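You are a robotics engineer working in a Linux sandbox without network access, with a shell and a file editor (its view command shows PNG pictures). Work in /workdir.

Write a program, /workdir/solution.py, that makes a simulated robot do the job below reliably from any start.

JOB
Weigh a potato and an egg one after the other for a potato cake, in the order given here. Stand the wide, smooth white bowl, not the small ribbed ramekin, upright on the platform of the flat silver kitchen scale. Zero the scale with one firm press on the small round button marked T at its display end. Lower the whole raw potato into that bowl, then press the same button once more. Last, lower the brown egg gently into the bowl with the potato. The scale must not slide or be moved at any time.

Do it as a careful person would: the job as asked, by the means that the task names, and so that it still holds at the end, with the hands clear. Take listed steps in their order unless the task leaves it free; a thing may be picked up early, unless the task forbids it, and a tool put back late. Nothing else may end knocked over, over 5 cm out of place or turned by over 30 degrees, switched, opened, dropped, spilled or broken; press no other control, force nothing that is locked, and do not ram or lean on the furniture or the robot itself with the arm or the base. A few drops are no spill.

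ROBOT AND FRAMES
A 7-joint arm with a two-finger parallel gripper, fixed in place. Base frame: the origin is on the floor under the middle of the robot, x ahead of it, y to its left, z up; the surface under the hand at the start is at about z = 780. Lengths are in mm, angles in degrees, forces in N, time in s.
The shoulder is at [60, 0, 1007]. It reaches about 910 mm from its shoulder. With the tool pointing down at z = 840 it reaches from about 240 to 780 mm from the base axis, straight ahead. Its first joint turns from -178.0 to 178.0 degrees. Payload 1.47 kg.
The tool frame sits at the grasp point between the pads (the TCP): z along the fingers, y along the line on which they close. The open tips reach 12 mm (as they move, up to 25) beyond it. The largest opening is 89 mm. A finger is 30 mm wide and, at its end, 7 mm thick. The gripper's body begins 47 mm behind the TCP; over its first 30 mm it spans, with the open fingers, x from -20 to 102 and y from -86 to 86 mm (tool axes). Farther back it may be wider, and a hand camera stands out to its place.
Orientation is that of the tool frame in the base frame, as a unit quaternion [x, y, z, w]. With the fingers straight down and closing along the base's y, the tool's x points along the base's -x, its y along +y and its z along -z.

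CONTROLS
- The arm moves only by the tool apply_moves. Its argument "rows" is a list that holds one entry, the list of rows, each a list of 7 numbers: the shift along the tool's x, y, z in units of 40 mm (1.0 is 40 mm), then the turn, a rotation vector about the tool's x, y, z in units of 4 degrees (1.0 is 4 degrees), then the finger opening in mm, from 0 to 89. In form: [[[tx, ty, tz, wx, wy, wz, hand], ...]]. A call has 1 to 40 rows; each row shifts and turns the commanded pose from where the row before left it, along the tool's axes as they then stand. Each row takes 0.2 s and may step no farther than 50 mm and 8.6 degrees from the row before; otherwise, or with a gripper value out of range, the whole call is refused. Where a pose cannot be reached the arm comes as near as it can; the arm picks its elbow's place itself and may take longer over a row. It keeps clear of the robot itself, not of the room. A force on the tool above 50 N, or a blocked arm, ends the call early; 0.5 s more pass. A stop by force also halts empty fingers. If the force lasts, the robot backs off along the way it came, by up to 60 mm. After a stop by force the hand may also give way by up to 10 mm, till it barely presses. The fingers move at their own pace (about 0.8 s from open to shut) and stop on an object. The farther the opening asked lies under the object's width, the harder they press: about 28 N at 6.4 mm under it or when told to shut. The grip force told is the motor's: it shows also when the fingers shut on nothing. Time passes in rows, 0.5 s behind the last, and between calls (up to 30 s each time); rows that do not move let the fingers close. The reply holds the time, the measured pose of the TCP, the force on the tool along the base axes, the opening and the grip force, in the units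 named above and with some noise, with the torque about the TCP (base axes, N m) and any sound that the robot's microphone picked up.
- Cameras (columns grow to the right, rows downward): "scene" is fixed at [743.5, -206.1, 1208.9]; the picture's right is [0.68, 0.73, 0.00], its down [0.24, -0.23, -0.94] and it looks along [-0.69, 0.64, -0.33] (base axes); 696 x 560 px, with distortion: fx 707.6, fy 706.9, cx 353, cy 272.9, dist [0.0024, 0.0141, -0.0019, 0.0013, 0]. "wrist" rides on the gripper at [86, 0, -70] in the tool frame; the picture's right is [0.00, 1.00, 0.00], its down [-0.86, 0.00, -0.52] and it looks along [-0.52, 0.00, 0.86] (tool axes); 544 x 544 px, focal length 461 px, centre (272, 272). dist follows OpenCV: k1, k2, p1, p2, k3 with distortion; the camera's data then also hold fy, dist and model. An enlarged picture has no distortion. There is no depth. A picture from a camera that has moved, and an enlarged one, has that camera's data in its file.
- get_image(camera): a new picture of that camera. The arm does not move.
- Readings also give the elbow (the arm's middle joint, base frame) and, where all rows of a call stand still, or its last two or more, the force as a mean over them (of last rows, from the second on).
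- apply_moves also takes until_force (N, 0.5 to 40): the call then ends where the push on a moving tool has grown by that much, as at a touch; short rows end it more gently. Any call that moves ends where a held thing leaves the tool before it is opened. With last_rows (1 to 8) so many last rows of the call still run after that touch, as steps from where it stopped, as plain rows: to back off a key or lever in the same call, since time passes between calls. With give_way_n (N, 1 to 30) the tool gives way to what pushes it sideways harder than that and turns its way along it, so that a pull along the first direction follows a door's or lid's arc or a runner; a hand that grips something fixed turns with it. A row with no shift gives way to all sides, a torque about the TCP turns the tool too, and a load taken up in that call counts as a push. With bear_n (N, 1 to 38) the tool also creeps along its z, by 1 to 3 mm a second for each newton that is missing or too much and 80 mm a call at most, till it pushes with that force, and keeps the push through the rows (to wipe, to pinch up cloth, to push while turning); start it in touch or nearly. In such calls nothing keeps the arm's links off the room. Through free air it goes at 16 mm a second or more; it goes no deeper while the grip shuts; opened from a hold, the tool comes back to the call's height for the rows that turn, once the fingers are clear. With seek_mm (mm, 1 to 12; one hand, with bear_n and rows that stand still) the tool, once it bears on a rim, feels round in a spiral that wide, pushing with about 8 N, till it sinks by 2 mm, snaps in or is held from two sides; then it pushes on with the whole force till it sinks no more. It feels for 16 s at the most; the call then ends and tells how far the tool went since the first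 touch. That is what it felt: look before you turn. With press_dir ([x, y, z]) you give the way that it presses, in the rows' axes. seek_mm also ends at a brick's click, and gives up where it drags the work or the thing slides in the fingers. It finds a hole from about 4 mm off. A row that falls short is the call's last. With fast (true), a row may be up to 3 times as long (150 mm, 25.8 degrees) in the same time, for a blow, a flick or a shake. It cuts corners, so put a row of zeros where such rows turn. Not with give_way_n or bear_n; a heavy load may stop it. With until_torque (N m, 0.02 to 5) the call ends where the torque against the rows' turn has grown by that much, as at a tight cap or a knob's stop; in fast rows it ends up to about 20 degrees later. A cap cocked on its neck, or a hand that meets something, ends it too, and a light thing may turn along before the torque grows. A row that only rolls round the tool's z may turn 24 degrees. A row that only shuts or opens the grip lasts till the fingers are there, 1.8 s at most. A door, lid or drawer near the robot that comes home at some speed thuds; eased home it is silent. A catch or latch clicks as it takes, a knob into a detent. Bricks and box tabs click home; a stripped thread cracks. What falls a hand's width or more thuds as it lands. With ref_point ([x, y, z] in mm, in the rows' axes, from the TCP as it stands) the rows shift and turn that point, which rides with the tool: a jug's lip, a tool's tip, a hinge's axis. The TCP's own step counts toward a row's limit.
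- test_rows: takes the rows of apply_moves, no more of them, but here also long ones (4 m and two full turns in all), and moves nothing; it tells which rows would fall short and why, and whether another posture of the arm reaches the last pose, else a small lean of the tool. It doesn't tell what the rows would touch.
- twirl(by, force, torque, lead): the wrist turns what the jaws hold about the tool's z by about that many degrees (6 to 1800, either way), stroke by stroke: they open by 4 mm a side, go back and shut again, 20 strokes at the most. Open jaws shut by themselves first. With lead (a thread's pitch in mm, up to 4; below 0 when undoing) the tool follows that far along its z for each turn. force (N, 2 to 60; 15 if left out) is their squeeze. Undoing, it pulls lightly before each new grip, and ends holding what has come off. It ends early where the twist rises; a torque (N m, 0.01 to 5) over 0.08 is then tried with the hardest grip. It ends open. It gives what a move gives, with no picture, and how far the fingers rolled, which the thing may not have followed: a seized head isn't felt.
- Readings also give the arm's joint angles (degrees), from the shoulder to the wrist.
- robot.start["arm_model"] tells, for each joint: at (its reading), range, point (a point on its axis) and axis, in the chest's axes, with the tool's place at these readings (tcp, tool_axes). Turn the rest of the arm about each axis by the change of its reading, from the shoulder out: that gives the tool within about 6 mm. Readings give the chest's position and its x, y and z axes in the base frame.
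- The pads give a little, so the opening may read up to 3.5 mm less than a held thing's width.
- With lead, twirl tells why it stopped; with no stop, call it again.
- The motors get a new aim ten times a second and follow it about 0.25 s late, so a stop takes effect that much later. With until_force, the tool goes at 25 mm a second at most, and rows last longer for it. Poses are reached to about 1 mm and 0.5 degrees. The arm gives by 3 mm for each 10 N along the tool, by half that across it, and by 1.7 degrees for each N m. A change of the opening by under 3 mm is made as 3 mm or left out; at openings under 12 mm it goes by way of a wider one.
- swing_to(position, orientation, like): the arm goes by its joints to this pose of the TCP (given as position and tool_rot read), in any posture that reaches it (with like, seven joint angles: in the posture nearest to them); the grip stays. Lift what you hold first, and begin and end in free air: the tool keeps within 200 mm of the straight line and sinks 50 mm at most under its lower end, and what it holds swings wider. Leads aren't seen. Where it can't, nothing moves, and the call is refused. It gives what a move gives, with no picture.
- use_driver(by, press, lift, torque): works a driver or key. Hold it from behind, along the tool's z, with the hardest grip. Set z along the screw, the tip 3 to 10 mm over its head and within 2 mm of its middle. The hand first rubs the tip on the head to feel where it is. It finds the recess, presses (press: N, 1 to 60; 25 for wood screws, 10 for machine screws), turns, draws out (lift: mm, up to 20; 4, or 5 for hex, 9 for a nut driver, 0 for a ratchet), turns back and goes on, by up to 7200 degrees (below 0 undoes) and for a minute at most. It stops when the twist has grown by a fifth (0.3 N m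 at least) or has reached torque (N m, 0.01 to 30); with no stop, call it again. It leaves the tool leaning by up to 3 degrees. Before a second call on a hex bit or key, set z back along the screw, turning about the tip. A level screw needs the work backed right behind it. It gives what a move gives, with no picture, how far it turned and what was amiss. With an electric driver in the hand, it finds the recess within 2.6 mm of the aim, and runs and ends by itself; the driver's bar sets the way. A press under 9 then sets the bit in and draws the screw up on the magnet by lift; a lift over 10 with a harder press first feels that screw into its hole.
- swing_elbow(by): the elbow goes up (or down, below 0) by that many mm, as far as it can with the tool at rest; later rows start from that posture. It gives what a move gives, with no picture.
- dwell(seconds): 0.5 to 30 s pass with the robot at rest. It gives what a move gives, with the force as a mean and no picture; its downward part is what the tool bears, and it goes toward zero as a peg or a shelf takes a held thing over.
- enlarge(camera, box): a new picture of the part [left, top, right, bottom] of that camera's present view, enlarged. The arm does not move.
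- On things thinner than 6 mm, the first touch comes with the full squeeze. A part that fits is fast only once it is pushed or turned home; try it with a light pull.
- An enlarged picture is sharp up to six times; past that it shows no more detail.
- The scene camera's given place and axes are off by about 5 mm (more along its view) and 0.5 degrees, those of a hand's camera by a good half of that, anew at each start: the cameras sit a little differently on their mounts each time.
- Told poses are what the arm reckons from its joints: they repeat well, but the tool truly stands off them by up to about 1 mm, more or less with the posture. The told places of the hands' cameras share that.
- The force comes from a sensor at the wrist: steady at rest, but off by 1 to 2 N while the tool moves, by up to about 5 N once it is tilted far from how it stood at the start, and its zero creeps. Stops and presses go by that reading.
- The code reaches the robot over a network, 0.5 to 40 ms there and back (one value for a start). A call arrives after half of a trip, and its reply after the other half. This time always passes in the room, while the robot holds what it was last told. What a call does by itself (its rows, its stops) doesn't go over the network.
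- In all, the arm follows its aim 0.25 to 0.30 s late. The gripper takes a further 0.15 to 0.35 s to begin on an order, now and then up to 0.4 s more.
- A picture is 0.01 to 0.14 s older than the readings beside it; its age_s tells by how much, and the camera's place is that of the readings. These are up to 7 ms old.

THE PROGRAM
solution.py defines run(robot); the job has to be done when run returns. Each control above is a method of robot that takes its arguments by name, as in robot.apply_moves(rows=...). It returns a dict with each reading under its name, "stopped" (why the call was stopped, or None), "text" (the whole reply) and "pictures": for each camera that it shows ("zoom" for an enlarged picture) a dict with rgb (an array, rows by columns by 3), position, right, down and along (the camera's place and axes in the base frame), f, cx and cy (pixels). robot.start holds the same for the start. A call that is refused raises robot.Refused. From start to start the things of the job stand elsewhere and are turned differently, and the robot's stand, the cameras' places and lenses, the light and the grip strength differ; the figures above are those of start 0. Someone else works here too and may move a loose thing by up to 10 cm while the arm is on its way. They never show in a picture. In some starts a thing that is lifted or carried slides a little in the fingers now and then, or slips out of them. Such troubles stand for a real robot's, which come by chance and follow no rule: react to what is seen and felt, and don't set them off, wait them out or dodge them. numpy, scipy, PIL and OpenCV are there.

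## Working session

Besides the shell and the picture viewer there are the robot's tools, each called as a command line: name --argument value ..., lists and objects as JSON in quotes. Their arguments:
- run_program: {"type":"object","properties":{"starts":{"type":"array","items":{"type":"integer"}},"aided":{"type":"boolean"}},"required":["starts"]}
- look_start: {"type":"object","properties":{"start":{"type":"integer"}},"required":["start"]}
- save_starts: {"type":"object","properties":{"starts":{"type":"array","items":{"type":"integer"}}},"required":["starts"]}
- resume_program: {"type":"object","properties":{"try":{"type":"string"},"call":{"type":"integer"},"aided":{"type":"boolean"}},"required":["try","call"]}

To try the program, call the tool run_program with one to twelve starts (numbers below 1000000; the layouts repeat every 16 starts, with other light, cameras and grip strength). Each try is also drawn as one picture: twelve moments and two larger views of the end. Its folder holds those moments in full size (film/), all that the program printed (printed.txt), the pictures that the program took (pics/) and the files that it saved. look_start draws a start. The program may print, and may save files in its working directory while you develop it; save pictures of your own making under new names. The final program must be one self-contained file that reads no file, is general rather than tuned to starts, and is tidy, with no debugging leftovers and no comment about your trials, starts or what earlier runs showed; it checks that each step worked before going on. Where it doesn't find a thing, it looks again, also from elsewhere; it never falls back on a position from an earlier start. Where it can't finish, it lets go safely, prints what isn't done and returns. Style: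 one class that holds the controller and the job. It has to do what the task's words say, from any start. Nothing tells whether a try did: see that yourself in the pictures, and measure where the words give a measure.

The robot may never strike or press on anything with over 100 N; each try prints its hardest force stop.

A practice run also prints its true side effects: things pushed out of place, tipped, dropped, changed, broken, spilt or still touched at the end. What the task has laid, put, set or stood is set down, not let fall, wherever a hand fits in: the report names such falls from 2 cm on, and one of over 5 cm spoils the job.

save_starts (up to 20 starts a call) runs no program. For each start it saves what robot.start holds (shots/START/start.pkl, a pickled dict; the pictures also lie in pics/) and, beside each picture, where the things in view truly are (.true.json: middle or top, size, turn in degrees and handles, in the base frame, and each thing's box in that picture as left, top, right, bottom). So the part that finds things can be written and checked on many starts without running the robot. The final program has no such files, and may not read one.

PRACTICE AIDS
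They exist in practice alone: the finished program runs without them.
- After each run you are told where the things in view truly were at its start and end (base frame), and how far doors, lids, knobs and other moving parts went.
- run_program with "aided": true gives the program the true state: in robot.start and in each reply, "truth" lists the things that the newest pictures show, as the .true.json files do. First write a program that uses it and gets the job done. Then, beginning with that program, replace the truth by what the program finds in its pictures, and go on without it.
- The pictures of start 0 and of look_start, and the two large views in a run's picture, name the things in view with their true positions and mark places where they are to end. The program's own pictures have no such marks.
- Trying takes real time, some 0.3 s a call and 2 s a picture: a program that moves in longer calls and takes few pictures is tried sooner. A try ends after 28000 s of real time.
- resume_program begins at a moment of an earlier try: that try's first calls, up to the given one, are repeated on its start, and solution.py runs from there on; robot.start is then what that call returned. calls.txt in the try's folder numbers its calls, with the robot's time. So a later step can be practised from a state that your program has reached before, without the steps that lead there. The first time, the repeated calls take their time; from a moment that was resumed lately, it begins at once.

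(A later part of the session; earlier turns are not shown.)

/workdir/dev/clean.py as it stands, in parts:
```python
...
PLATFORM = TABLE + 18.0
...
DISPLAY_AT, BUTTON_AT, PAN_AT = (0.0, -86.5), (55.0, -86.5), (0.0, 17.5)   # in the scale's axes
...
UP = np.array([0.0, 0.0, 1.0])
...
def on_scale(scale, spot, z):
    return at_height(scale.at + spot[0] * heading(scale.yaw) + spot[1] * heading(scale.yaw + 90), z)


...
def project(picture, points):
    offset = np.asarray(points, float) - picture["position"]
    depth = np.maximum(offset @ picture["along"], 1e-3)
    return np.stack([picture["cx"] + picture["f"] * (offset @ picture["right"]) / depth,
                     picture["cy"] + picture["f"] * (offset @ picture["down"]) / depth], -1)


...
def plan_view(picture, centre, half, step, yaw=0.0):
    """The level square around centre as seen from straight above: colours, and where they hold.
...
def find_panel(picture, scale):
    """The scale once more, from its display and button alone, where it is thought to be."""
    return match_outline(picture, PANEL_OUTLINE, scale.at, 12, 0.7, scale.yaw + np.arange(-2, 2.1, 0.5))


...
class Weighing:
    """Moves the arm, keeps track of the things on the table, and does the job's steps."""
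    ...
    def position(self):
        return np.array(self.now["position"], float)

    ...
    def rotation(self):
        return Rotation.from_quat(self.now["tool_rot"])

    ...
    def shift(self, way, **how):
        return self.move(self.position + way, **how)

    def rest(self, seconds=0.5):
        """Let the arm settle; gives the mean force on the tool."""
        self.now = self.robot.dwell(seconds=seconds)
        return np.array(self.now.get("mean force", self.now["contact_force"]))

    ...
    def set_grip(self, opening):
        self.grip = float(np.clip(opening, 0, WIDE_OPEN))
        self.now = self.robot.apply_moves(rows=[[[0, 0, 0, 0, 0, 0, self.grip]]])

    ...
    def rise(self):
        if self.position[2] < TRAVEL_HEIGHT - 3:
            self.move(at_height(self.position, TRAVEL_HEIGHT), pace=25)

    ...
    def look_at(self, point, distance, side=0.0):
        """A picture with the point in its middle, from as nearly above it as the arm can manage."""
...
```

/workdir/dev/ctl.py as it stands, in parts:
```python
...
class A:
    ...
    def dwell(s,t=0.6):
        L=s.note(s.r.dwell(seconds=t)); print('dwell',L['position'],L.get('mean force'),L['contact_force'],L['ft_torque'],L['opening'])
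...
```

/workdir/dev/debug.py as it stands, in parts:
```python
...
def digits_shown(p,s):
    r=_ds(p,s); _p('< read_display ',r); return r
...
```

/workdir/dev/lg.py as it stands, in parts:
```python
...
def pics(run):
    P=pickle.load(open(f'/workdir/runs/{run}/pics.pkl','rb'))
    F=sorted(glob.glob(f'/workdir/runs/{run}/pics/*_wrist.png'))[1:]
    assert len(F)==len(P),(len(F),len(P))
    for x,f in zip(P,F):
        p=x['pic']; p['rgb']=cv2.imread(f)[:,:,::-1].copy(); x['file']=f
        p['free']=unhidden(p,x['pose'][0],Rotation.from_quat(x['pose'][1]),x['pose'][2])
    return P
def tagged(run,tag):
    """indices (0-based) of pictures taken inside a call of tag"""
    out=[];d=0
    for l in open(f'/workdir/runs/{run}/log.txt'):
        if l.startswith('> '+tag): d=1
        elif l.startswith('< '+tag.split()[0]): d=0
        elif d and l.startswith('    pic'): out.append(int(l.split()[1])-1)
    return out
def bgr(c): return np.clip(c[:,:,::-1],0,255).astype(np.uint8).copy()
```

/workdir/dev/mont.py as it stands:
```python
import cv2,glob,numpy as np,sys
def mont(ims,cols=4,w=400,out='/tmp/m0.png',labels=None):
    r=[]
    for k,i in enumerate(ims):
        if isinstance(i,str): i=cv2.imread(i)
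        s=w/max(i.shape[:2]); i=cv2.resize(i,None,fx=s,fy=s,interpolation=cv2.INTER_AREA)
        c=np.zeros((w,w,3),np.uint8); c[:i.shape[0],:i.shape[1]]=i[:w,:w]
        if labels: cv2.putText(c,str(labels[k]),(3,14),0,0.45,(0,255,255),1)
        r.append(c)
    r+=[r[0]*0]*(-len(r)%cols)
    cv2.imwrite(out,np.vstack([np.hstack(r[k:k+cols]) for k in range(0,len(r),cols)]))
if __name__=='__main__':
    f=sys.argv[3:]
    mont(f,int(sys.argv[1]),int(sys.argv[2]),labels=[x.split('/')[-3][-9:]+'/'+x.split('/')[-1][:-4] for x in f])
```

```bash
cd /workdir && cat dev/debug.py dev/build.sh dev/sum.py dev/lg.py; ls; ls runs | tail -30
```

```text
# ======== practice-only logging
import pickle as _pk, time as _time, io as _io, traceback as _tb
_LOG=open('log.txt','w'); _T={}; _PICS=[]
def _p(*a): print(*a,file=_LOG,flush=True)
def _fmt(v):
    if isinstance(v,np.ndarray): return str(np.round(v,1).tolist())
    if isinstance(v,Rotation): return f'R(yaw {yaw_of(v):.0f} z {np.round(v.apply(UP),2).tolist()})'
    if isinstance(v,SimpleNamespace): return '{'+' '.join(f'{k}={_fmt(x)}' for k,x in vars(v).items())+'}'
    if isinstance(v,dict): return '<pic>'
    if isinstance(v,(tuple,list)): return '('+', '.join(map(_fmt,v))+')'
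    if isinstance(v,(float,np.floating)): return f'{v:.2f}'
    return str(v)
_N={'bowl':'serving dish','scale':'kitchen scale'}
class _Robot:
    def __init__(s,r): s.r=r; s.start=r.start; s.Refused=r.Refused; s.n=0; s.note(r.start)
    def note(s,rep):
        t=rep.get('truth') or []
        if isinstance(t,dict): t=t['things']
        for x in t:
            if 'glass bowl' in x['name']: continue
            o=_T.get(x['name'])
            if o and 'centre' in x and (np.abs(np.subtract(o['centre'],x['centre'])).max()>0.5 or o.get('tilt')!=x.get('tilt')):
                _p('      TRUE',x['name'],x['centre'],x.get('yaw'),x.get('tilt'))
            _T[x['name']]=x
    def __getattr__(s,k):
        def f(**a):
            L=getattr(s.r,k)(**a); s.n+=1
            if k in('apply_moves','dwell','swing_to','swing_elbow'):
                h=[l for l in L['text'].split('\n') if l.startswith('heard')]
                _p(f"    #{s.n} {L['time_s']:.0f}s {k[:7]} {len(a['rows'][0]) if 'rows' in a else ''}",L['position'],'F',L.get('mean force',L['contact_force']),'T',L['ft_torque'],'o',L['opening'],L['finger_force'],'j',np.round(L['joint angles']).astype(int).tolist() if k!='dwell' else '',('STOP '+L['stopped'][:150]) if L['stopped'] else '',*h)
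            s.note(L); return L
        return f
def _wrap(name):
    g=getattr(Weighing,name)
    def f(s,*a,**k):
        t=_time.process_time()
        if name not in('detect','picture'): _p('>',name,_fmt(a))
        r=g(s,*a,**k)
        if name=='picture':
            _PICS.append(dict(n=s.robot.n,pic={k:v for k,v in r.items() if k not in('rgb','free')},pose=(s.position,s.rotation.as_quat(),s.now['opening']),truth=dict(_T),things=_pk.loads(_pk.dumps(s.things)))); _p('    pic',len(_PICS)); return r
        extra=''
        if name in('detect','locate'):
            x=r[0] if name=='locate' else r; tr=_T.get(_N.get(a[0],a[0]))
            if x and tr: extra=f"err {np.round(x.at[:2]-tr['centre'][:2],1).tolist()} dz {x.at[2]-tr['centre'][2]:.0f} dyaw {(x.yaw-tr['yaw']+90)%180-90:.1f}"
        if name=='still_there' and s.seen: extra=_fmt(s.seen)+f" off {np.round(s.seen.at-a[1].at,1).tolist()}"
        if name=='locate' and 'ramekin' in s.things and a[0]=='egg': extra+=' RAM '+_fmt(s.things['ramekin'])+str(_T.get('ramekin',{}).get('centre'))
        if name=='calibrate': extra=str(np.round(s.mount,2))
        _p('<',name,a[0] if name=='detect' else '',_fmt(r),extra,f'cpu {_time.process_time()-t:.1f}')
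        return r
    setattr(Weighing,name,f)
for _n in ('picture','detect','locate','calibrate','shows_zero','shows_weight','plan_bowl_grasp','plan_food_grasp','plan_potato_place','plan_egg_place','take','still_there','set_down','press_button','let_go','give_up','move_food','move_bowl','weighed'):
    if hasattr(Weighing,_n): _wrap(_n)
_ds=digits_shown
def digits_shown(p,s):
    r=_ds(p,s); _p('< read_display ',r); return r
def run(robot):
    w=Weighing(_Robot(robot))
    try: w.run()
    except Exception: _p(_tb.format_exc()); print('CRASH',_tb.format_exc()[-600:])
    _p('END',_fmt(tuple(w.things.items())))
    _pk.dump(_PICS,open('pics.pkl','wb'))
cd /workdir
cat dev/head.py dev/vision.py dev/job.py > dev/clean.py
if [ "$1" = final ]; then cp dev/clean.py solution.py; else cat dev/clean.py dev/debug.py > solution.py; fi
python3 -c "import ast;ast.parse(open('solution.py').read())"
import sys,re,glob
# compact per-run summary: python3 dev/sum.py 008
for f in sorted(glob.glob(f'/workdir/runs/{sys.argv[1]}_*/log.txt'),key=lambda f:int(re.findall(r'start(\d+)',f)[0])):
    L=open(f).read().split('\n'); out=[]
    for l in L:
        if l.startswith('< take'): out.append('take:'+l.split()[2])
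        elif l.startswith('> take'): out.append('|'+l.split()[2].strip('(,'))
        elif l.startswith('< still_there') and 'False' in l: out.append('GONE')
        elif l.startswith('< set_down'): out.append('set:'+l.split()[2][0])
        elif l.startswith('< read_display'): out.append('d'+l.split()[2])
        elif l.startswith('< press_button'): out.append('PRESS')
        elif l.startswith('< give_up'): out.append('GIVEUP')
        elif l.startswith('< detect') and ' None' in l[:24] and any(o.startswith('|') for o in out): out.append('miss')
        elif 'heard' in l: out.append('<'+l.split('heard:')[1].strip()[:24]+'>')
        if 'STOP' in l and 'force on the tool changed' not in l: out.append('STOP['+l.split('STOP')[1][:50]+']')
    print(f.split('/')[-2],' '.join(out))
    import numpy as np
    t=open(f).read()
    J=np.array([eval(m) for m in re.findall(r' j (\[[^\]]*\])',t)])
    o=[];p=0;last=0
    for l in L:
        if l.startswith('< take') and 'None' not in l: p=1
        if l.startswith('> let_go'): p=0; o.append('|')
        m=re.search(r' o ([\d.]+) ([\d.]+)',l)
        if p and m and abs(float(m[1])-last)>.9: o.append(m[1]+'/'+m[2][:-2]); last=float(m[1])
    print('      j1',J[:,0].min(),J[:,0].max(),'j2',J[:,1].min(),J[:,1].max(),'j3',J[:,2].min(),J[:,2].max(),'j7',abs(J[:,6]).max(),' grip',*o)
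import sys,pickle,glob,time,json,os
exec(open('/workdir/dev/clean.py').read())
sys.path.insert(0,'/workdir/dev')
from mont import mont
def pics(run):
    P=pickle.load(open(f'/workdir/runs/{run}/pics.pkl','rb'))
    F=sorted(glob.glob(f'/workdir/runs/{run}/pics/*_wrist.png'))[1:]
    assert len(F)==len(P),(len(F),len(P))
    for x,f in zip(P,F):
        p=x['pic']; p['rgb']=cv2.imread(f)[:,:,::-1].copy(); x['file']=f
        p['free']=unhidden(p,x['pose'][0],Rotation.from_quat(x['pose'][1]),x['pose'][2])
    return P
def tagged(run,tag):
    """indices (0-based) of pictures taken inside a call of tag"""
    out=[];d=0
    for l in open(f'/workdir/runs/{run}/log.txt'):
        if l.startswith('> '+tag): d=1
        elif l.startswith('< '+tag.split()[0]): d=0
        elif d and l.startswith('    pic'): out.append(int(l.split()[1])-1)
    return out
def bgr(c): return np.clip(c[:,:,::-1],0,255).astype(np.uint8).copy()
dev
pics
runs
shots
solution.py
start0
007_start4
008_start1
008_start2
008_start3
008_start5
008_start6
008_start7
008_start8
008_start9
009_start7
010_start1
010_start10
010_start11
010_start12
010_start13
010_start14
010_start15
010_start7
011_start100
011_start101
011_start102
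011_start103
011_start104
011_start105
011_start106
011_start107
011_start108
011_start109
011_start110
011_start111
```

```bash
cd /workdir && grep -n "plan_egg_place" -A200 runs/011_start103/log.txt | cut -c1-230 | tail -120; cat runs/011_start103/printed.txt; ls runs/011_start103
```

```text
309:> plan_egg_place ({at=[521.2, 498.2, 812.0] yaw=135.43 length=47.85 width=41.53 score=0.65}, [512.0, 507.3, 824.8], R(yaw 315 z [0.0, 0.0, -1.0]))
310:< plan_egg_place  ([288.6, 470.0, 864.9], R(yaw 345 z [-0.39, 0.11, -0.91]))  cpu 2.3
311-> take (egg, [512.0, 507.3, 824.8], R(yaw 315 z [0.0, 0.0, -1.0]), 47.03, 37.03)
312-    #195 306s apply_m 6 [367.6, 329.0, 1080.5] F [0.2, 0.0, 0.8] T [-0.06, 0.07, -0.01] o 47.2 0.1 j [64, -29, -14, 137, -13, 41, 10] 
313-    #196 308s swing_t  [357.0, 338.9, 1079.7] F [0.4, 0.1, 0.0] T [0.0, 0.06, -0.02] o 47.2 0.1 j [49, -5, 0, 104, 0, 81, -87] 
314-    #197 310s apply_m 7 [508.4, 510.0, 935.3] F [0.6, 0.4, 0.0] T [-0.05, 0.08, 0.0] o 47.2 0.2 j [48, 48, 1, 52, -1, 80, -86] 
315-    #198 313s apply_m 13 [508.7, 510.6, 871.1] F [0.6, 0.1, 0.6] T [-0.01, 0.1, -0.01] o 47.2 0.0 j [48, 49, 2, 61, -1, 70, -86] 
316-    #199 314s dwell  [508.6, 510.4, 871.0] F [0.45, 0.16, 0.16] T [-0.02, 0.07, 0.0] o 47.2 0.1 j  
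317-> still_there (egg, {at=[521.2, 498.2, 812.0] yaw=135.43 length=47.85 width=41.53 score=0.65})
318-    #200 316s dwell  [508.6, 510.4, 871.0] F [0.47, 0.16, 0.17] T [-0.05, 0.1, -0.01] o 47.2 0.1 j  
319-    pic 23
320-< still_there  True {at=[525.9, 492.7, 812.0] yaw=132.22 length=63.05 width=43.27 score=0.42} off [4.7, -5.5, 0.0] cpu 0.4
321-    #202 317s dwell  [508.6, 510.4, 871.0] F [0.48, 0.18, 0.15] T [0.0, 0.08, -0.01] o 47.2 0.1 j  
322-    #203 322s apply_m 21 [509.0, 510.7, 841.2] F [0.4, 0.2, 0.2] T [-0.04, 0.05, 0.0] o 47.2 0.1 j [48, 50, 2, 64, -2, 66, -86] 
323-    #204 325s apply_m 12 [512.3, 507.6, 824.9] F [0.3, 0.0, 0.2] T [-0.01, 0.04, -0.01] o 47.2 0.0 j [47, 51, 2, 65, -2, 64, -86] 
324-      TRUE egg [524.0, 499.0, 813.0] -54.0 39
325-      TRUE ramekin [510.0, 510.0, 803.0] -46.0 0
326-    #205 326s dwell  [512.2, 507.5, 824.7] F [0.33, 0.15, 0.2] T [-0.03, 0.05, -0.01] o 47.2 0.0 j  
327-    #206 327s apply_m 1 [512.2, 507.5, 824.8] F [0.19, 0.23, 0.21] T [-0.06, 0.05, -0.01] o 41.6 11.3 j [47, 51, 2, 64, -2, 65, -86] 
328-      TRUE egg [523.0, 497.0, 813.0] -54.0 39
329-    #207 328s dwell  [512.2, 507.6, 824.8] F [0.24, 0.25, 0.14] T [-0.04, 0.04, -0.02] o 41.6 10.7 j  
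330-    #208 329s apply_m 5 [511.8, 507.2, 840.2] F [0.4, -0.2, -0.3] T [0.03, 0.08, -0.02] o 41.6 10.4 j [47, 50, 2, 63, -2, 66, -86] 
331-      TRUE egg [522.0, 497.0, 829.0] -54.0 39
332-    #209 331s dwell  [511.7, 507.1, 839.8] F [0.48, 0.15, -0.48] T [0.0, 0.09, -0.01] o 41.6 10.8 j  
333-      TRUE egg [522.0, 497.0, 828.0] -54.0 39
334-< take  0.63  cpu 0.5
335-    #210 333s apply_m 6 [512.3, 507.6, 923.1] F [0.6, 0.3, 0.0] T [-0.04, 0.1, -0.02] o 41.6 10.9 j [47, 48, 3, 53, -2, 79, -86] 
336-      TRUE egg [523.0, 497.0, 912.0] -54.0 39
337-    #211 336s apply_m 17 [288.6, 469.3, 923.9] F [0.8, 0.2, -0.3] T [-0.03, 0.09, 0.01] o 41.6 10.1 j [40, 19, 17, 102, 19, 69, -117] 
338-      TRUE egg [297.0, 467.0, 907.0] -30.0 63
339-    #212 338s dwell  [289.0, 469.6, 923.9] F [0.66, 0.31, -0.3] T [-0.04, 0.09, 0.01] o 41.6 10.6 j  
340-    #213 339s apply_m 6 [288.3, 470.3, 889.5] F [0.2, 0.2, -0.2] T [-0.02, 0.02, 0.01] o 41.6 10.6 j [40, 21, 17, 105, 18, 64, -118] 
341-      TRUE egg [297.0, 468.0, 873.0] -29.0 62
342-> set_down (864.94, 0.63)
343-    #214 341s dwell  [288.5, 470.3, 889.9] F [0.44, 0.19, -0.29] T [-0.02, 0.07, 0.01] o 41.6 10.5 j  
344-      TRUE egg [297.0, 468.0, 874.0] -29.0 62
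345-    #215 345s apply_m 33 [288.6, 469.8, 876.1] F [0.5, 0.2, -0.4] T [-0.03, 0.06, 0.01] o 41.6 11.0 j [40, 22, 17, 106, 18, 62, -118] STOP stopped in row 18: the force on the tool changed by as much as was asked; the commanded
346-      TRUE egg [297.0, 468.0, 860.0] -28.0 60
347-    #216 346s dwell  [288.7, 469.8, 876.4] F [-0.08, 0.49, -0.06] T [-0.02, 0.04, 0.02] o 41.6 10.7 j  
348-    #217 346s apply_m 1 [288.8, 469.7, 876.3] F [-0.3, 0.5, 0.1] T [-0.01, 0.07, 0.01] o 41.6 11.0 j [40, 22, 17, 106, 18, 62, -118] 
349-    #218 348s dwell  [288.7, 469.7, 876.2] F [0.05, 0.37, 0.12] T [-0.01, 0.05, 0.0] o 41.6 10.6 j  
350-    #219 348s apply_m 1 [288.7, 469.7, 876.2] F [0.5, 0.0, -0.2] T [-0.01, 0.05, 0.0] o 41.6 10.6 j [40, 22, 17, 106, 18, 62, -118] 
351-    #220 349s dwell  [288.7, 469.7, 876.2] F [0.51, 0.16, -0.27] T [-0.03, 0.07, 0.01] o 41.6 11.4 j  
352-    #221 350s apply_m 1 [288.1, 470.2, 875.3] F [0.1, 0.3, 0.1] T [-0.01, 0.07, 0.0] o 41.6 10.6 j [40, 22, 17, 106, 18, 62, -118] 
353-      TRUE egg [297.0, 468.0, 859.0] -28.0 60
354-    #222 351s dwell  [288.0, 470.2, 875.2] F [-0.06, 0.59, 0.12] T [0.0, 0.07, 0.01] o 41.6 11.1 j  
355-    #223 352s apply_m 1 [288.0, 470.2, 875.2] F [-0.3, 0.9, 0.0] T [-0.05, 0.08, 0.03] o 41.6 11.7 j [40, 22, 17, 106, 18, 62, -119] 
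356-    #224 353s dwell  [288.0, 470.1, 875.2] F [-0.38, 0.64, 0.1] T [-0.03, 0.08, 0.01] o 41.6 10.8 j  
357-    #225 354s apply_m 1 [287.5, 470.7, 874.9] F [0.8, 0.1, -0.3] T [-0.02, 0.09, 0.0] o 41.6 10.8 j [40, 22, 17, 106, 18, 61, -118] 
358-      TRUE egg [296.0, 468.0, 859.0] -28.0 60
359-    #226 355s dwell  [287.4, 470.7, 874.9] F [0.57, 0.2, -0.31] T [-0.02, 0.07, 0.0] o 41.6 11.3 j  
360-      TRUE egg [296.0, 469.0, 859.0] -28.0 60
361-    #227 355s apply_m 1 [287.4, 470.7, 874.9] F [0.7, 0.2, -0.2] T [-0.02, 0.07, 0.01] o 41.6 11.5 j [40, 22, 17, 106, 18, 61, -118] 
362-    #228 356s dwell  [287.4, 470.7, 874.9] F [0.58, 0.21, -0.3] T [-0.06, 0.06, 0.02] o 41.6 11.1 j  
363-    #229 357s apply_m 1 [287.6, 470.8, 873.6] F [0.6, 0.4, -0.3] T [-0.05, 0.07, 0.02] o 41.6 10.8 j [40, 22, 17, 106, 18, 61, -118] 
364-      TRUE egg [296.0, 469.0, 858.0] -28.0 60
365-    #230 358s dwell  [287.6, 470.7, 873.7] F [0.59, 0.24, -0.26] T [-0.01, 0.08, 0.0] o 41.6 10.5 j  
366-    #231 359s apply_m 1 [287.6, 470.7, 873.7] F [0.4, 0.2, -0.3] T [-0.04, 0.05, 0.01] o 41.6 10.8 j [40, 22, 17, 106, 18, 61, -118] 
367-    #232 360s dwell  [287.6, 470.7, 873.7] F [0.6, 0.25, -0.27] T [-0.04, 0.06, 0.01] o 41.6 10.5 j  
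368-    #233 361s apply_m 1 [287.1, 470.6, 872.5] F [0.5, 0.1, -0.4] T [-0.01, 0.07, -0.01] o 41.6 10.8 j [40, 22, 17, 106, 18, 61, -118] 
369-      TRUE egg [296.0, 469.0, 856.0] -28.0 60
370-    #234 362s dwell  [287.1, 470.7, 872.6] F [0.64, 0.31, -0.26] T [-0.05, 0.08, 0.01] o 41.6 10.7 j  
371-      TRUE egg [296.0, 469.0, 857.0] -28.0 60
372-    #235 362s apply_m 1 [287.2, 470.6, 872.6] F [0.6, 0.2, -0.2] T [-0.04, 0.08, 0.01] o 41.6 10.6 j [40, 22, 17, 106, 18, 61, -118] 
373-    #236 363s dwell  [287.2, 470.6, 872.6] F [0.61, 0.28, -0.25] T [-0.05, 0.07, 0.01] o 41.6 10.8 j  
374-    #237 364s apply_m 1 [287.3, 471.0, 871.3] F [-0.2, 0.1, 0.1] T [-0.04, 0.06, 0.0] o 41.6 10.8 j [40, 22, 17, 106, 18, 61, -118] 
375-      TRUE egg [295.0, 469.0, 855.0] -28.0 60
376-    #238 365s dwell  [287.3, 471.0, 871.3] F [-0.4, 0.25, 0.07] T [-0.05, 0.08, 0.0] o 41.6 11.1 j  
377-      TRUE egg [296.0, 469.0, 855.0] -28.0 60
378-    #239 366s apply_m 1 [287.3, 471.0, 871.3] F [-0.9, 0.3, -0.2] T [-0.03, 0.06, -0.01] o 41.6 10.6 j [40, 22, 17, 106, 18, 61, -118] 
379-    #240 367s dwell  [287.3, 471.0, 871.3] F [-0.73, 0.41, -0.01] T [-0.04, 0.08, 0.0] o 41.6 10.9 j  
380-    #241 368s apply_m 1 [287.3, 471.0, 871.3] F [-0.1, 0.6, 0.1] T [-0.07, 0.06, 0.02] o 41.6 10.2 j [40, 22, 17, 106, 18, 61, -118] 
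381-    #242 369s dwell  [287.3, 471.0, 871.2] F [0.08, 0.33, 0.1] T [-0.05, 0.04, 0.01] o 41.6 11.1 j  
382-    #243 369s apply_m 1 [287.3, 471.0, 871.2] F [0.4, 0.1, -0.1] T [-0.02, 0.06, 0.0] o 41.6 11.0 j [40, 22, 17, 106, 18, 61, -118] 
383-      TRUE egg [295.0, 469.0, 855.0] -28.0 60
384-    #244 370s dwell  [287.3, 471.0, 871.1] F [0.37, 0.28, -0.13] T [-0.05, 0.04, 0.01] o 41.6 10.5 j  
385-    #245 371s apply_m 1 [286.9, 471.1, 870.4] F [-0.1, 0.8, 0.5] T [-0.05, 0.03, 0.02] o 41.6 10.7 j [40, 22, 17, 106, 18, 61, -119] 
386-      TRUE egg [295.0, 469.0, 854.0] -28.0 60
387-    #246 372s dwell  [286.9, 471.1, 870.4] F [-0.1, 0.63, 0.49] T [-0.05, 0.05, 0.02] o 41.6 10.9 j  
388-    #247 373s apply_m 1 [286.9, 471.1, 870.4] F [0.4, 0.3, 0.4] T [-0.04, 0.05, 0.01] o 41.6 10.0 j [40, 22, 17, 106, 18, 61, -118] 
389-    #248 374s dwell  [286.9, 471.1, 870.4] F [0.35, 0.26, 0.32] T [-0.01, 0.03, -0.01] o 41.6 10.9 j  
390-    #249 375s apply_m 1 [286.9, 471.2, 870.3] F [1.3, -1.6, 2.3] T [-0.08, 0.07, 0.0] o 41.6 11.4 j [40, 22, 17, 106, 18, 61, -118] 
391-    #250 376s dwell  [286.9, 471.3, 870.3] F [1.9, -1.57, 2.65] T [-0.06, 0.01, 0.0] o 41.6 10.6 j  
392-    #251 376s apply_m 1 [286.9, 471.3, 870.2] F [1.3, -0.9, 3.0] T [-0.08, -0.02, 0.0] o 41.6 11.0 j [40, 22, 17, 106, 18, 61, -118] 
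393-    #252 378s dwell  [286.9, 471.3, 870.2] F [1.33, -0.84, 2.83] T [-0.06, 0.0, 0.0] o 41.6 11.1 j  
394-    #253 378s apply_m 1 [286.9, 471.3, 870.1] F [0.8, -0.6, 2.7] T [-0.05, -0.01, 0.0] o 41.6 11.2 j [40, 22, 17, 106, 18, 61, -118] 
395-      TRUE egg [295.0, 469.0, 854.0] -28.0 59
396-    #254 379s dwell  [286.9, 471.3, 870.1] F [0.95, -0.41, 2.81] T [-0.07, 0.01, 0.02] o 41.6 11.1 j  
397-< set_down  True  cpu 0.1
398-> let_go (7)
399-    #255 380s apply_m 1 [286.7, 470.6, 869.1] F [0.36, 0.23, 1.25] T [-0.04, 0.05, 0.0] o 48.3 0.1 j [40, 22, 17, 107, 18, 61, -119] 
400-    #256 382s dwell  [286.9, 470.6, 869.2] F [0.52, 0.3, 0.22] T [-0.05, 0.05, 0.0] o 48.3 0.1 j  
401-    #257 384s apply_m 8 [303.1, 465.8, 906.5] F [0.3, 0.2, 0.1] T [-0.02, 0.03, 0.0] o 48.3 0.0 j [39, 20, 17, 103, 18, 67, -118] 
402-    #258 385s apply_m 2 [302.4, 466.2, 934.8] F [0.6, 0.1, -0.2] T [-0.02, 0.08, 0.0] o 48.3 0.1 j [38, 19, 17, 100, 18, 70, -117] 
403-< let_go  None  cpu 0.0
404-< move_food  True  cpu 4.9
405-> weighed (egg)
406-> locate (bowl)
407-    #259 386s apply_m 4 [268.9, 399.3, 1080.0] F [0.7, -0.2, 0.1] T [0.02, 0.09, -0.01] o 88.5 0.1 j [34, 0, 17, 99, 21, 90, -116] 
408-    #260 389s swing_t  [228.9, 417.1, 1079.4] F [0.3, 0.2, 0.3] T [-0.05, 0.05, 0.0] o 88.5 0.0 j [50, -29, 16, 137, 14, 41, -10] 
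409-    #261 389s apply_m 1 [241.3, 444.4, 1091.5] F [0.4, 0.6, 0.6] T [-0.09, 0.07, 0.0] o 88.5 0.2 j [48, -23, 17, 131, 12, 41, -9] 
410-    #262 390s dwell  [240.8, 444.1, 1090.6] F [0.31, 0.19, 0.1] T [-0.05, 0.05, 0.0] o 88.5 0.0 j  
411-    pic 24
412-< detect bowl {at=[253.0, 480.8, 865.0] yaw=0.00 score=0.89} err [-0.0, 1.8] dz 33 dyaw -39.0 cpu 0.0
413-< locate  ({at=[253.0, 480.8, 865.0] yaw=0.00 score=0.89}, <pic>) err [-0.0, 1.8] dz 33 dyaw -39.0 cpu 0.0
414-< detect egg {at=[293.8, 469.2, 852.0] yaw=165.93 length=53.60 width=41.03 score=0.56} err [-1.2, 0.2] dz -2 dyaw 13.9 cpu 0.6
415-> shows_weight ()
416-    #264 392s apply_m 1 [229.4, 416.6, 1080.1] F [0.5, 0.3, 0.0] T [-0.05, 0.06, 0.01] o 88.5 0.1 j [50, -30, 16, 137, 14, 40, -10] 
417-    #265 395s swing_t  [273.7, 396.5, 1080.0] F [0.4, 0.3, 0.3] T [-0.05, 0.03, 0.02] o 88.5 0.2 j [41, 0, 6, 102, 29, 90, -114] 
418-    #266 396s apply_m 3 [252.0, 355.5, 953.5] F [0.6, 0.2, 0.0] T [-0.02, 0.08, 0.01] o 88.5 0.0 j [40, -4, 6, 126, 31, 73, -124] 
419-    #267 397s dwell  [251.9, 355.6, 953.5] F [0.49, 0.24, 0.41] T [-0.02, 0.03, 0.01] o 88.5 0.2 j  
420-    pic 25
421-< read_display  3
422-< shows_weight  True  cpu 0.1
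423-< weighed  True  cpu 0.7
424-    #269 398s apply_m 2 [251.8, 356.0, 1013.4] F [0.4, 0.1, 0.4] T [-0.02, 0.03, 0.0] o 88.5 0.1 j [39, -7, 6, 120, 30, 82, -120] 
425-END ((bowl, {at=[253.0, 480.8, 865.0] yaw=0.00 score=0.89}), (scale, {at=[244.2, 454.4, 798.0] yaw=332.50 score=0.92}), (ramekin, {at=[507.4, 511.1, 825.0] yaw=0.00 score=0.75}), (egg, {at=[293.8, 469.2, 852.0] yaw=165.93 leng
Done: the potato and the egg are weighed and lie in the bowl on the scale.
calls.txt
film
film.png
log.txt
pics
pics.pkl
printed.txt
solution.py
```

```bash
cd /workdir && cat /tmp/d1.py; python3 dev/sum.py 011
```

```text
exec(open('/workdir/dev/lg.py').read())
ims=[]; allw=[]
for d in sorted(glob.glob('/workdir/runs/011_*')):
    run=d.split('/')[-1]
    P=pics(run)
    for i in tagged(run,'shows_zero')+tagged(run,'shows_weight'):
        x=P[i]; sc=x['things'].get('scale')
        pan=find_panel(x['pic'],sc)
        n=digits_shown(x["pic"],pan)
        c,v=plan_view(x['pic'],on_scale(pan,DISPLAY_AT,PLATFORM),40,0.33,pan.yaw)
        im=bgr(c)[::-1][65:175].copy()
        cv2.putText(im,f'{run[-3:]} {i} {pan.score:.2f} {n}',(2,12),0,0.45,(0,0,255),1)
        if n is None or run[-3:] in('103','100','107'): ims.append(im)
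        allw.append(round(pan.score,2))
print(sorted(allw)[:10])
while len(ims)%5: ims.append(ims[0]*0)
cv2.imwrite('/tmp/m0.png',np.vstack([np.hstack(ims[i:i+5]) for i in range(0,len(ims),5)]))
011_start100 |bowl take:3.32 set:T dNone d3 <click> PRESS dNone d1 |potato take:1.63 set:T d3 <click> PRESS dNone d1 |egg take:0.66 set:T miss dNone d2
      j1 -15 127 j2 -46 40 j3 -68 50 j7 146  grip 12.0/27 | 67.2/10 | 41.2/9 |
011_start101 |bowl take:3.51 set:T dNone d3 <click> PRESS d1 |potato take:1.90 set:T d3 <click> PRESS d1 |egg take:0.81 set:T miss d2
      j1 19 97 j2 -32 44 j3 -21 44 j7 142  grip 11.9/28 | 66.0/16 | 41.2/11 |
011_start102 |bowl take:3.50 set:T dNone d3 <click> PRESS d1 |potato take:1.60 set:T d3 <click> PRESS d1 |egg take:0.63 set:T d2
      j1 22 94 j2 -34 34 j3 -23 50 j7 146  grip 11.5/28 | 65.9/15 | 41.3/13 |
011_start103 |bowl take:3.50 set:T d3 <click> PRESS d1 |potato take:1.52 set:T d3 <click> PRESS d1 |egg take:0.63 set:T d3
      j1 14 115 j2 -35 51 j3 -52 39 j7 155  grip 11.9/27 | 66.1/21 | 41.6/10 |
011_start104 |bowl take:3.41 set:T dNone d3 <click> PRESS d1 |potato take:1.66 set:T d3 <click> PRESS d1 |egg take:0.65 set:T d2
      j1 24 91 j2 -41 40 j3 -24 37 j7 146  grip 12.4/27 | 66.0/13 | 41.2/13 |
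011_start105 |bowl take:3.29 set:T dNone d3 <click> PRESS d1 |potato take:1.76 set:T d2 <click> PRESS d1 |egg take:0.68 set:T d2
      j1 24 99 j2 -40 40 j3 -12 37 j7 150  grip 12.4/26 | 66.0/15 | 41.2/14 |
011_start106 |bowl GONE take:None |bowl take:3.35 set:T dNone d3 <click> PRESS d1 |potato take:1.60 set:T d3 <click> PRESS d1 |egg take:0.85 set:T d2
      j1 10 96 j2 -53 30 j3 -17 36 j7 148  grip 12.8/24 | 66.0/14 | 41.1/11 |
011_start107 |bowl take:3.19 set:T d2 <click> PRESS d1 |potato take:1.57 set:T d3 <click> PRESS d1 |egg take:0.58 set:T d2
      j1 -14 95 j2 -35 40 j3 -16 59 j7 148  grip 11.5/21 | 66.1/14 | 41.6/10 |
011_start108 |bowl take:3.65 set:T d2 <click> PRESS d1 |potato take:1.76 set:T d3 <click> PRESS d1 |egg take:0.80 set:T d2
      j1 26 92 j2 -34 46 j3 -18 36 j7 143  grip 11.6/27 | 66.0/12 | 41.2/11 |
011_start109 |bowl take:3.63 set:T dNone d3 <click> PRESS d1 |potato take:2.03 set:T d3 <click> PRESS d1 |egg take:0.97 set:T d2
      j1 19 89 j2 -39 40 j3 -17 40 j7 144  grip 11.2/28 4.3/26 | 65.9/17 | 41.0/13 |
011_start110 |bowl take:3.29 set:T d3 <click> PRESS d1 |potato take:1.44 set:T d3 <click> PRESS d1 |egg take:0.36 set:T d2
      j1 27 94 j2 -42 44 j3 -12 42 j7 147  grip 12.8/28 | 66.0/9 | 41.6/10 |
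011_start111 |bowl take:3.36 set:T dNone d3 <click> PRESS d1 |potato take:1.64 set:T d3 <click> PRESS d1 |egg take:0.65 set:T d2
      j1 0 84 j2 -39 40 j3 -18 38 j7 144  grip 12.9/28 | 66.0/16 | 41.5/13 |
```

```bash
cd /workdir && cat > /tmp/d2.py <<'E'
exec(open('/workdir/dev/lg.py').read())
import sys
rows=[]
for d in sorted(glob.glob(f'/workdir/runs/{sys.argv[1]}_*')):
    run=d.split('/')[-1]
    P=pics(run); ims=[]
    idx=sorted(tagged(run,'shows_zero')+tagged(run,'shows_weight'))
    for i in idx:
        x=P[i]; sc=x['things'].get('scale')
        pan=find_panel(x['pic'],sc)
        n=digits_shown(x["pic"],pan)
        c,v=plan_view(x['pic'],on_scale(pan,DISPLAY_AT,PLATFORM),33,0.4,pan.yaw)
        im=bgr(c)[::-1][40:125].copy()
        cv2.putText(im,f'{run[-3:]} {i} {pan.score:.2f} {n}',(2,12),0,0.45,(0,0,255),1)
        ims.append(im)
    while len(ims)<9: ims.append(ims[0]*0)
    rows.append(np.hstack(ims[:9]))
cv2.imwrite('/tmp/m0.png',np.vstack(rows))
E
python3 /tmp/d2.py 011
```

```text
(no output)
```

View /tmp/m0.png

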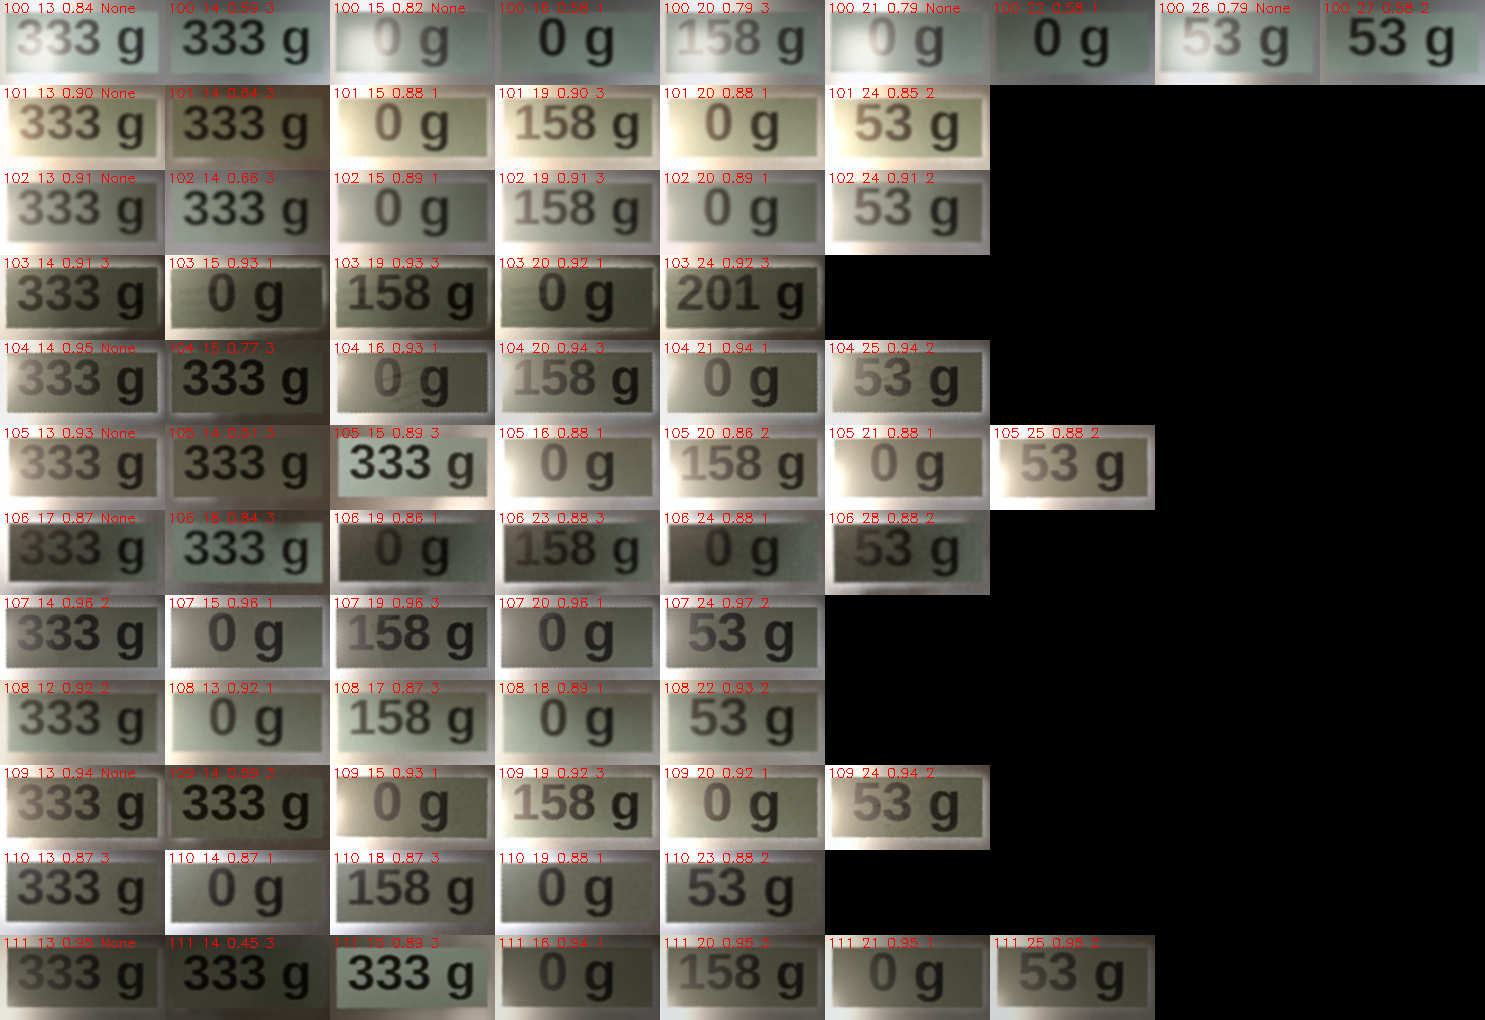

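```bash
cd /workdir && tail -22 runs/011_start103/calls.txt | cut -c1-200; cat > solution.py <<'E'
import numpy as np, cv2
def run(robot):
    ims=[]
    for k in range(8):
        r=robot.dwell(seconds=0.5 if k<5 else 20)
        p=robot.get_image(camera="wrist")["pictures"]["wrist"]
        ims.append(p["rgb"][172:372,122:422,::-1])
    cv2.imwrite("disp.png",np.vstack([np.hstack(ims[:4]),np.hstack(ims[4:])]))
E
```

```text
248 374.0 s dwell
249 374.8 s apply_moves
250 375.8 s dwell
251 376.5 s apply_moves
252 377.6 s dwell
253 378.3 s apply_moves
254 379.3 s dwell
255 380.5 s apply_moves
256 381.5 s dwell
257 383.6 s apply_moves
258 384.6 s apply_moves
259 385.9 s apply_moves
260 388.7 s swing_to
261 389.4 s apply_moves
262 390.5 s dwell
263 390.5 s get_image
264 391.9 s apply_moves
265 394.7 s swing_to
266 395.8 s apply_moves
267 396.8 s dwell
268 396.9 s get_image
269 398.0 s apply_moves
```

resume_program --try "011_start103" --call 267 --aided true

```text
start 103: the program ran to its end; ended at 464 s after 16 calls; force stops 0; side effects: none; picture: runs/012_start103/film.png
truly, at the start (base frame, mm): serving dish middle [545.0, 239.0, 814.0], turned -140.0 degrees; kitchen scale pan top [253.0, 470.0, 798.0], turned -27.0 degrees; kitchen scale tare button middle [254.0, 352.0, 799.0], slid to -0.0 (shut 0.0, open 2.0); potato middle [67.0, 549.0, 806.0], turned 173.0 degrees; egg middle [523.0, 498.0, 813.0], turned -53.0 degrees; kitchen scale middle [244.0, 454.0, 789.0], turned -27.0 degrees
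truly, at the end (base frame, mm): serving dish middle [253.0, 479.0, 832.0], turned -141.0 degrees; kitchen scale tare button middle [254.0, 352.0, 799.0], slid to -0.0 (shut 0.0, open 2.0); potato middle [244.0, 482.0, 833.0], turned -107.0 degrees; egg middle [295.0, 469.0, 854.0], turned -28.0 degrees; kitchen scale middle [244.0, 454.0, 789.0], turned -27.0 degrees; ramekin middle [510.0, 510.0, 803.0], turned -46.0 degrees; teaspoon middle [261.0, 757.0, 787.0], turned -33.0 degrees
truly, parts that move: kitchen scale tare button slides from 0 (shut) to 2 (open) mm: -0 at the start, -0 to -0 on the way, -0 at the end
```

View /workdir/runs/012_start103/disp.png

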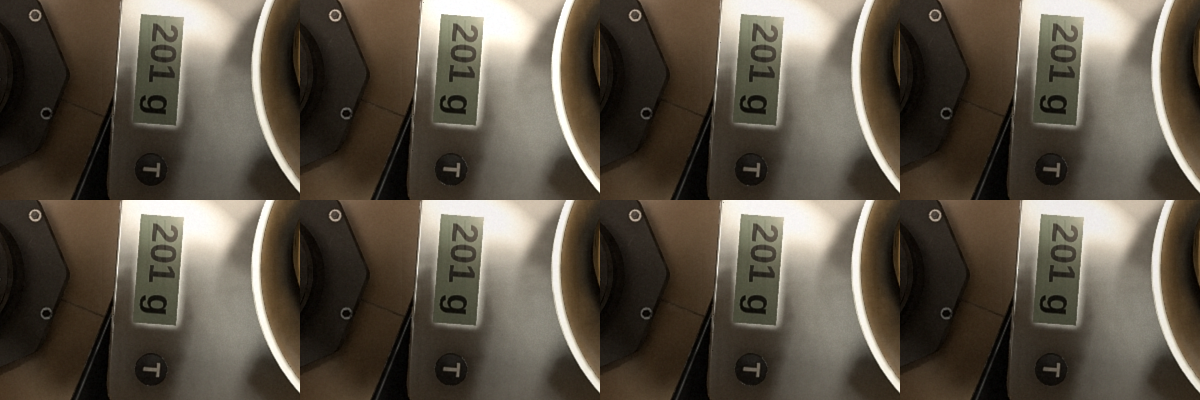

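```bash
cd /workdir && cat > /tmp/exp_head.py <<'E'

def _disp(w,name):
    sc=w.things['scale']
    p=w.look_at(on_scale(sc,(15,-86),PLATFORM),260)
    pan=find_panel(p,sc)
    c,v=plan_view(p,on_scale(pan,DISPLAY_AT,PLATFORM),40,0.33,pan.yaw)
    cv2.imwrite(name,np.clip(c[::-1,:,::-1],0,255).astype(np.uint8))
    print(name,digits_shown(p,pan))
def _w(robot):
    w=Weighing(robot); N=SimpleNamespace
    w.things=dict(bowl=N(at=np.array([253.0, 480.8, 865.0]),yaw=0,score=1),scale=N(at=np.array([244.2, 454.4, 798.0]),yaw=332.5,score=1))
    return w
E
cat dev/clean.py /tmp/exp_head.py > solution.py; cat >> solution.py <<'E'
def run(robot):
    w=_w(robot); w.grip=37.03
    for k in range(8):
        f=w.rest(); print(w.position,f)
        if f[2]<0.9: break
        w.shift(0.3*UP)
    w.set_grip(w.now["opening"]+7); print(w.position,w.now['contact_force'])
    print(w.rest(),w.position)
    w.shift(w.rotation.apply([0, 0, -40]), pace=5); w.rise()
    _disp(w,'a.png')
E
```

```text
(no output)
```

resume_program --try "011_start103" --call 254 --aided true

```text
start 103: the program ran to its end; ended at 390 s after 10 calls; force stops 0; side effects: none; picture: runs/013_start103/film.png
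truly, at the start (base frame, mm): serving dish middle [545.0, 239.0, 814.0], turned -140.0 degrees; kitchen scale pan top [253.0, 470.0, 798.0], turned -27.0 degrees; kitchen scale tare button middle [254.0, 352.0, 799.0], slid to -0.0 (shut 0.0, open 2.0); potato middle [67.0, 549.0, 806.0], turned 173.0 degrees; egg middle [523.0, 498.0, 813.0], turned -53.0 degrees; kitchen scale middle [244.0, 454.0, 789.0], turned -27.0 degrees
truly, at the end (base frame, mm): serving dish middle [254.0, 479.0, 832.0], turned -141.0 degrees; kitchen scale tare button middle [254.0, 352.0, 799.0], slid to -0.0 (shut 0.0, open 2.0); potato middle [245.0, 482.0, 833.0], turned -108.0 degrees; egg middle [296.0, 469.0, 854.0], turned -28.0 degrees; kitchen scale middle [244.0, 454.0, 789.0], turned -27.0 degrees; ramekin middle [510.0, 510.0, 803.0], turned -46.0 degrees; teaspoon middle [261.0, 757.0, 787.0], turned -33.0 degrees
truly, parts that move: kitchen scale tare button slides from 0 (shut) to 2 (open) mm: -0 at the start, -0 to -0 on the way, -0 at the end
[286.9 470.9 869.8] [-0.1   0.89  1.57]
[287.3 470.9 869.7] [-0.04  0.46  0.39]
[287.3 470.9 869.7] [0.6, 0.2, 0.2]
[0.52 0.26 0.31] [287.3 470.9 869.7]
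a.png 3
```

```bash
cd /workdir && cat runs/013_start103/printed.txt
```

```text
[286.9 470.9 869.8] [-0.1   0.89  1.57]
[287.3 470.9 869.7] [-0.04  0.46  0.39]
[287.3 470.9 869.7] [0.6, 0.2, 0.2]
[0.52 0.26 0.31] [287.3 470.9 869.7]
a.png 3
```

View /workdir/runs/013_start103/a.png

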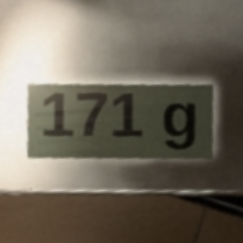

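```bash
cd /workdir && ls runs | tail -4 && tail -12 solution.py
```

```text
011_start110
011_start111
012_start103
013_start103
    w.things=dict(bowl=N(at=np.array([253.0, 480.8, 865.0]),yaw=0,score=1),scale=N(at=np.array([244.2, 454.4, 798.0]),yaw=332.5,score=1))
    return w
def run(robot):
    w=_w(robot); w.grip=37.03
    for k in range(8):
        f=w.rest(); print(w.position,f)
        if f[2]<0.9: break
        w.shift(0.3*UP)
    w.set_grip(w.now["opening"]+7); print(w.position,w.now['contact_force'])
    print(w.rest(),w.position)
    w.shift(w.rotation.apply([0, 0, -40]), pace=5); w.rise()
    _disp(w,'a.png')
```

```bash
cd /workdir && cat >> /tmp/exp_head.py <<'E'
_IMS=[]
def _z(w,label):
    robot=w.robot
    sc=w.things['scale']; c=on_scale(sc,DISPLAY_AT,PLATFORM)
    p=robot.get_image(camera='scene')['pictures']['scene']
    u,v=project(p,c)
    z=robot.enlarge(camera='scene',box=[int(u-45),int(v-40),int(u+45),int(v+40)])['pictures']['zoom']
    z=dict(z,free=np.ones(z['rgb'].shape[:2],np.uint8))
    col,_=plan_view(z,c,50,0.45,sc.yaw)
    im=np.clip(col[::-1,:,::-1],0,255).astype(np.uint8).copy()
    cv2.putText(im,label,(2,14),0,0.5,(0,0,255),1); _IMS.append(im)
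    L=_IMS+[im*0]*(-len(_IMS)%6)
    cv2.imwrite('z.png',np.vstack([np.hstack(L[i:i+6]) for i in range(0,len(L),6)]))
E
cat dev/clean.py /tmp/exp_head.py > solution.py; cat >> solution.py <<'E'
def run(robot):
    w=_w(robot); w.grip=37.03
    _z(w,'start')
    for k in range(4):
        f=w.rest(); _z(w,f'{w.position[2]:.1f} F{f[2]:.2f}')
        w.shift(0.3*UP)
    w.set_grip(w.now["opening"]+7); _z(w,'open')
    f=w.rest(); _z(w,f'{w.position[2]:.1f} F{f[2]:.2f}')
    w.shift(w.rotation.apply([0, 0, -40]), pace=5); _z(w,'back')
    w.rise(); _z(w,'up')
    _disp(w,'a.png')
E
```

```text
(no output)
```

resume_program --try "011_start103" --call 254 --aided true

```text
start 103: the program ran to its end; ended at 395 s after 33 calls; force stops 0; side effects: none; picture: runs/014_start103/film.png
truly, at the start (base frame, mm): serving dish middle [545.0, 239.0, 814.0], turned -140.0 degrees; kitchen scale pan top [253.0, 470.0, 798.0], turned -27.0 degrees; kitchen scale tare button middle [254.0, 352.0, 799.0], slid to -0.0 (shut 0.0, open 2.0); potato middle [67.0, 549.0, 806.0], turned 173.0 degrees; egg middle [523.0, 498.0, 813.0], turned -53.0 degrees; kitchen scale middle [244.0, 454.0, 789.0], turned -27.0 degrees
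truly, at the end (base frame, mm): serving dish middle [254.0, 479.0, 832.0], turned -141.0 degrees; kitchen scale tare button middle [254.0, 352.0, 799.0], slid to -0.0 (shut 0.0, open 2.0); potato middle [245.0, 482.0, 833.0], turned -108.0 degrees; egg middle [296.0, 469.0, 854.0], turned -30.0 degrees; kitchen scale middle [244.0, 454.0, 789.0], turned -27.0 degrees; ramekin middle [510.0, 510.0, 803.0], turned -46.0 degrees; teaspoon middle [261.0, 757.0, 787.0], turned -33.0 degrees
truly, parts that move: kitchen scale tare button slides from 0 (shut) to 2 (open) mm: -0 at the start, -0 to -0 on the way, -0 at the end
a.png 2
```

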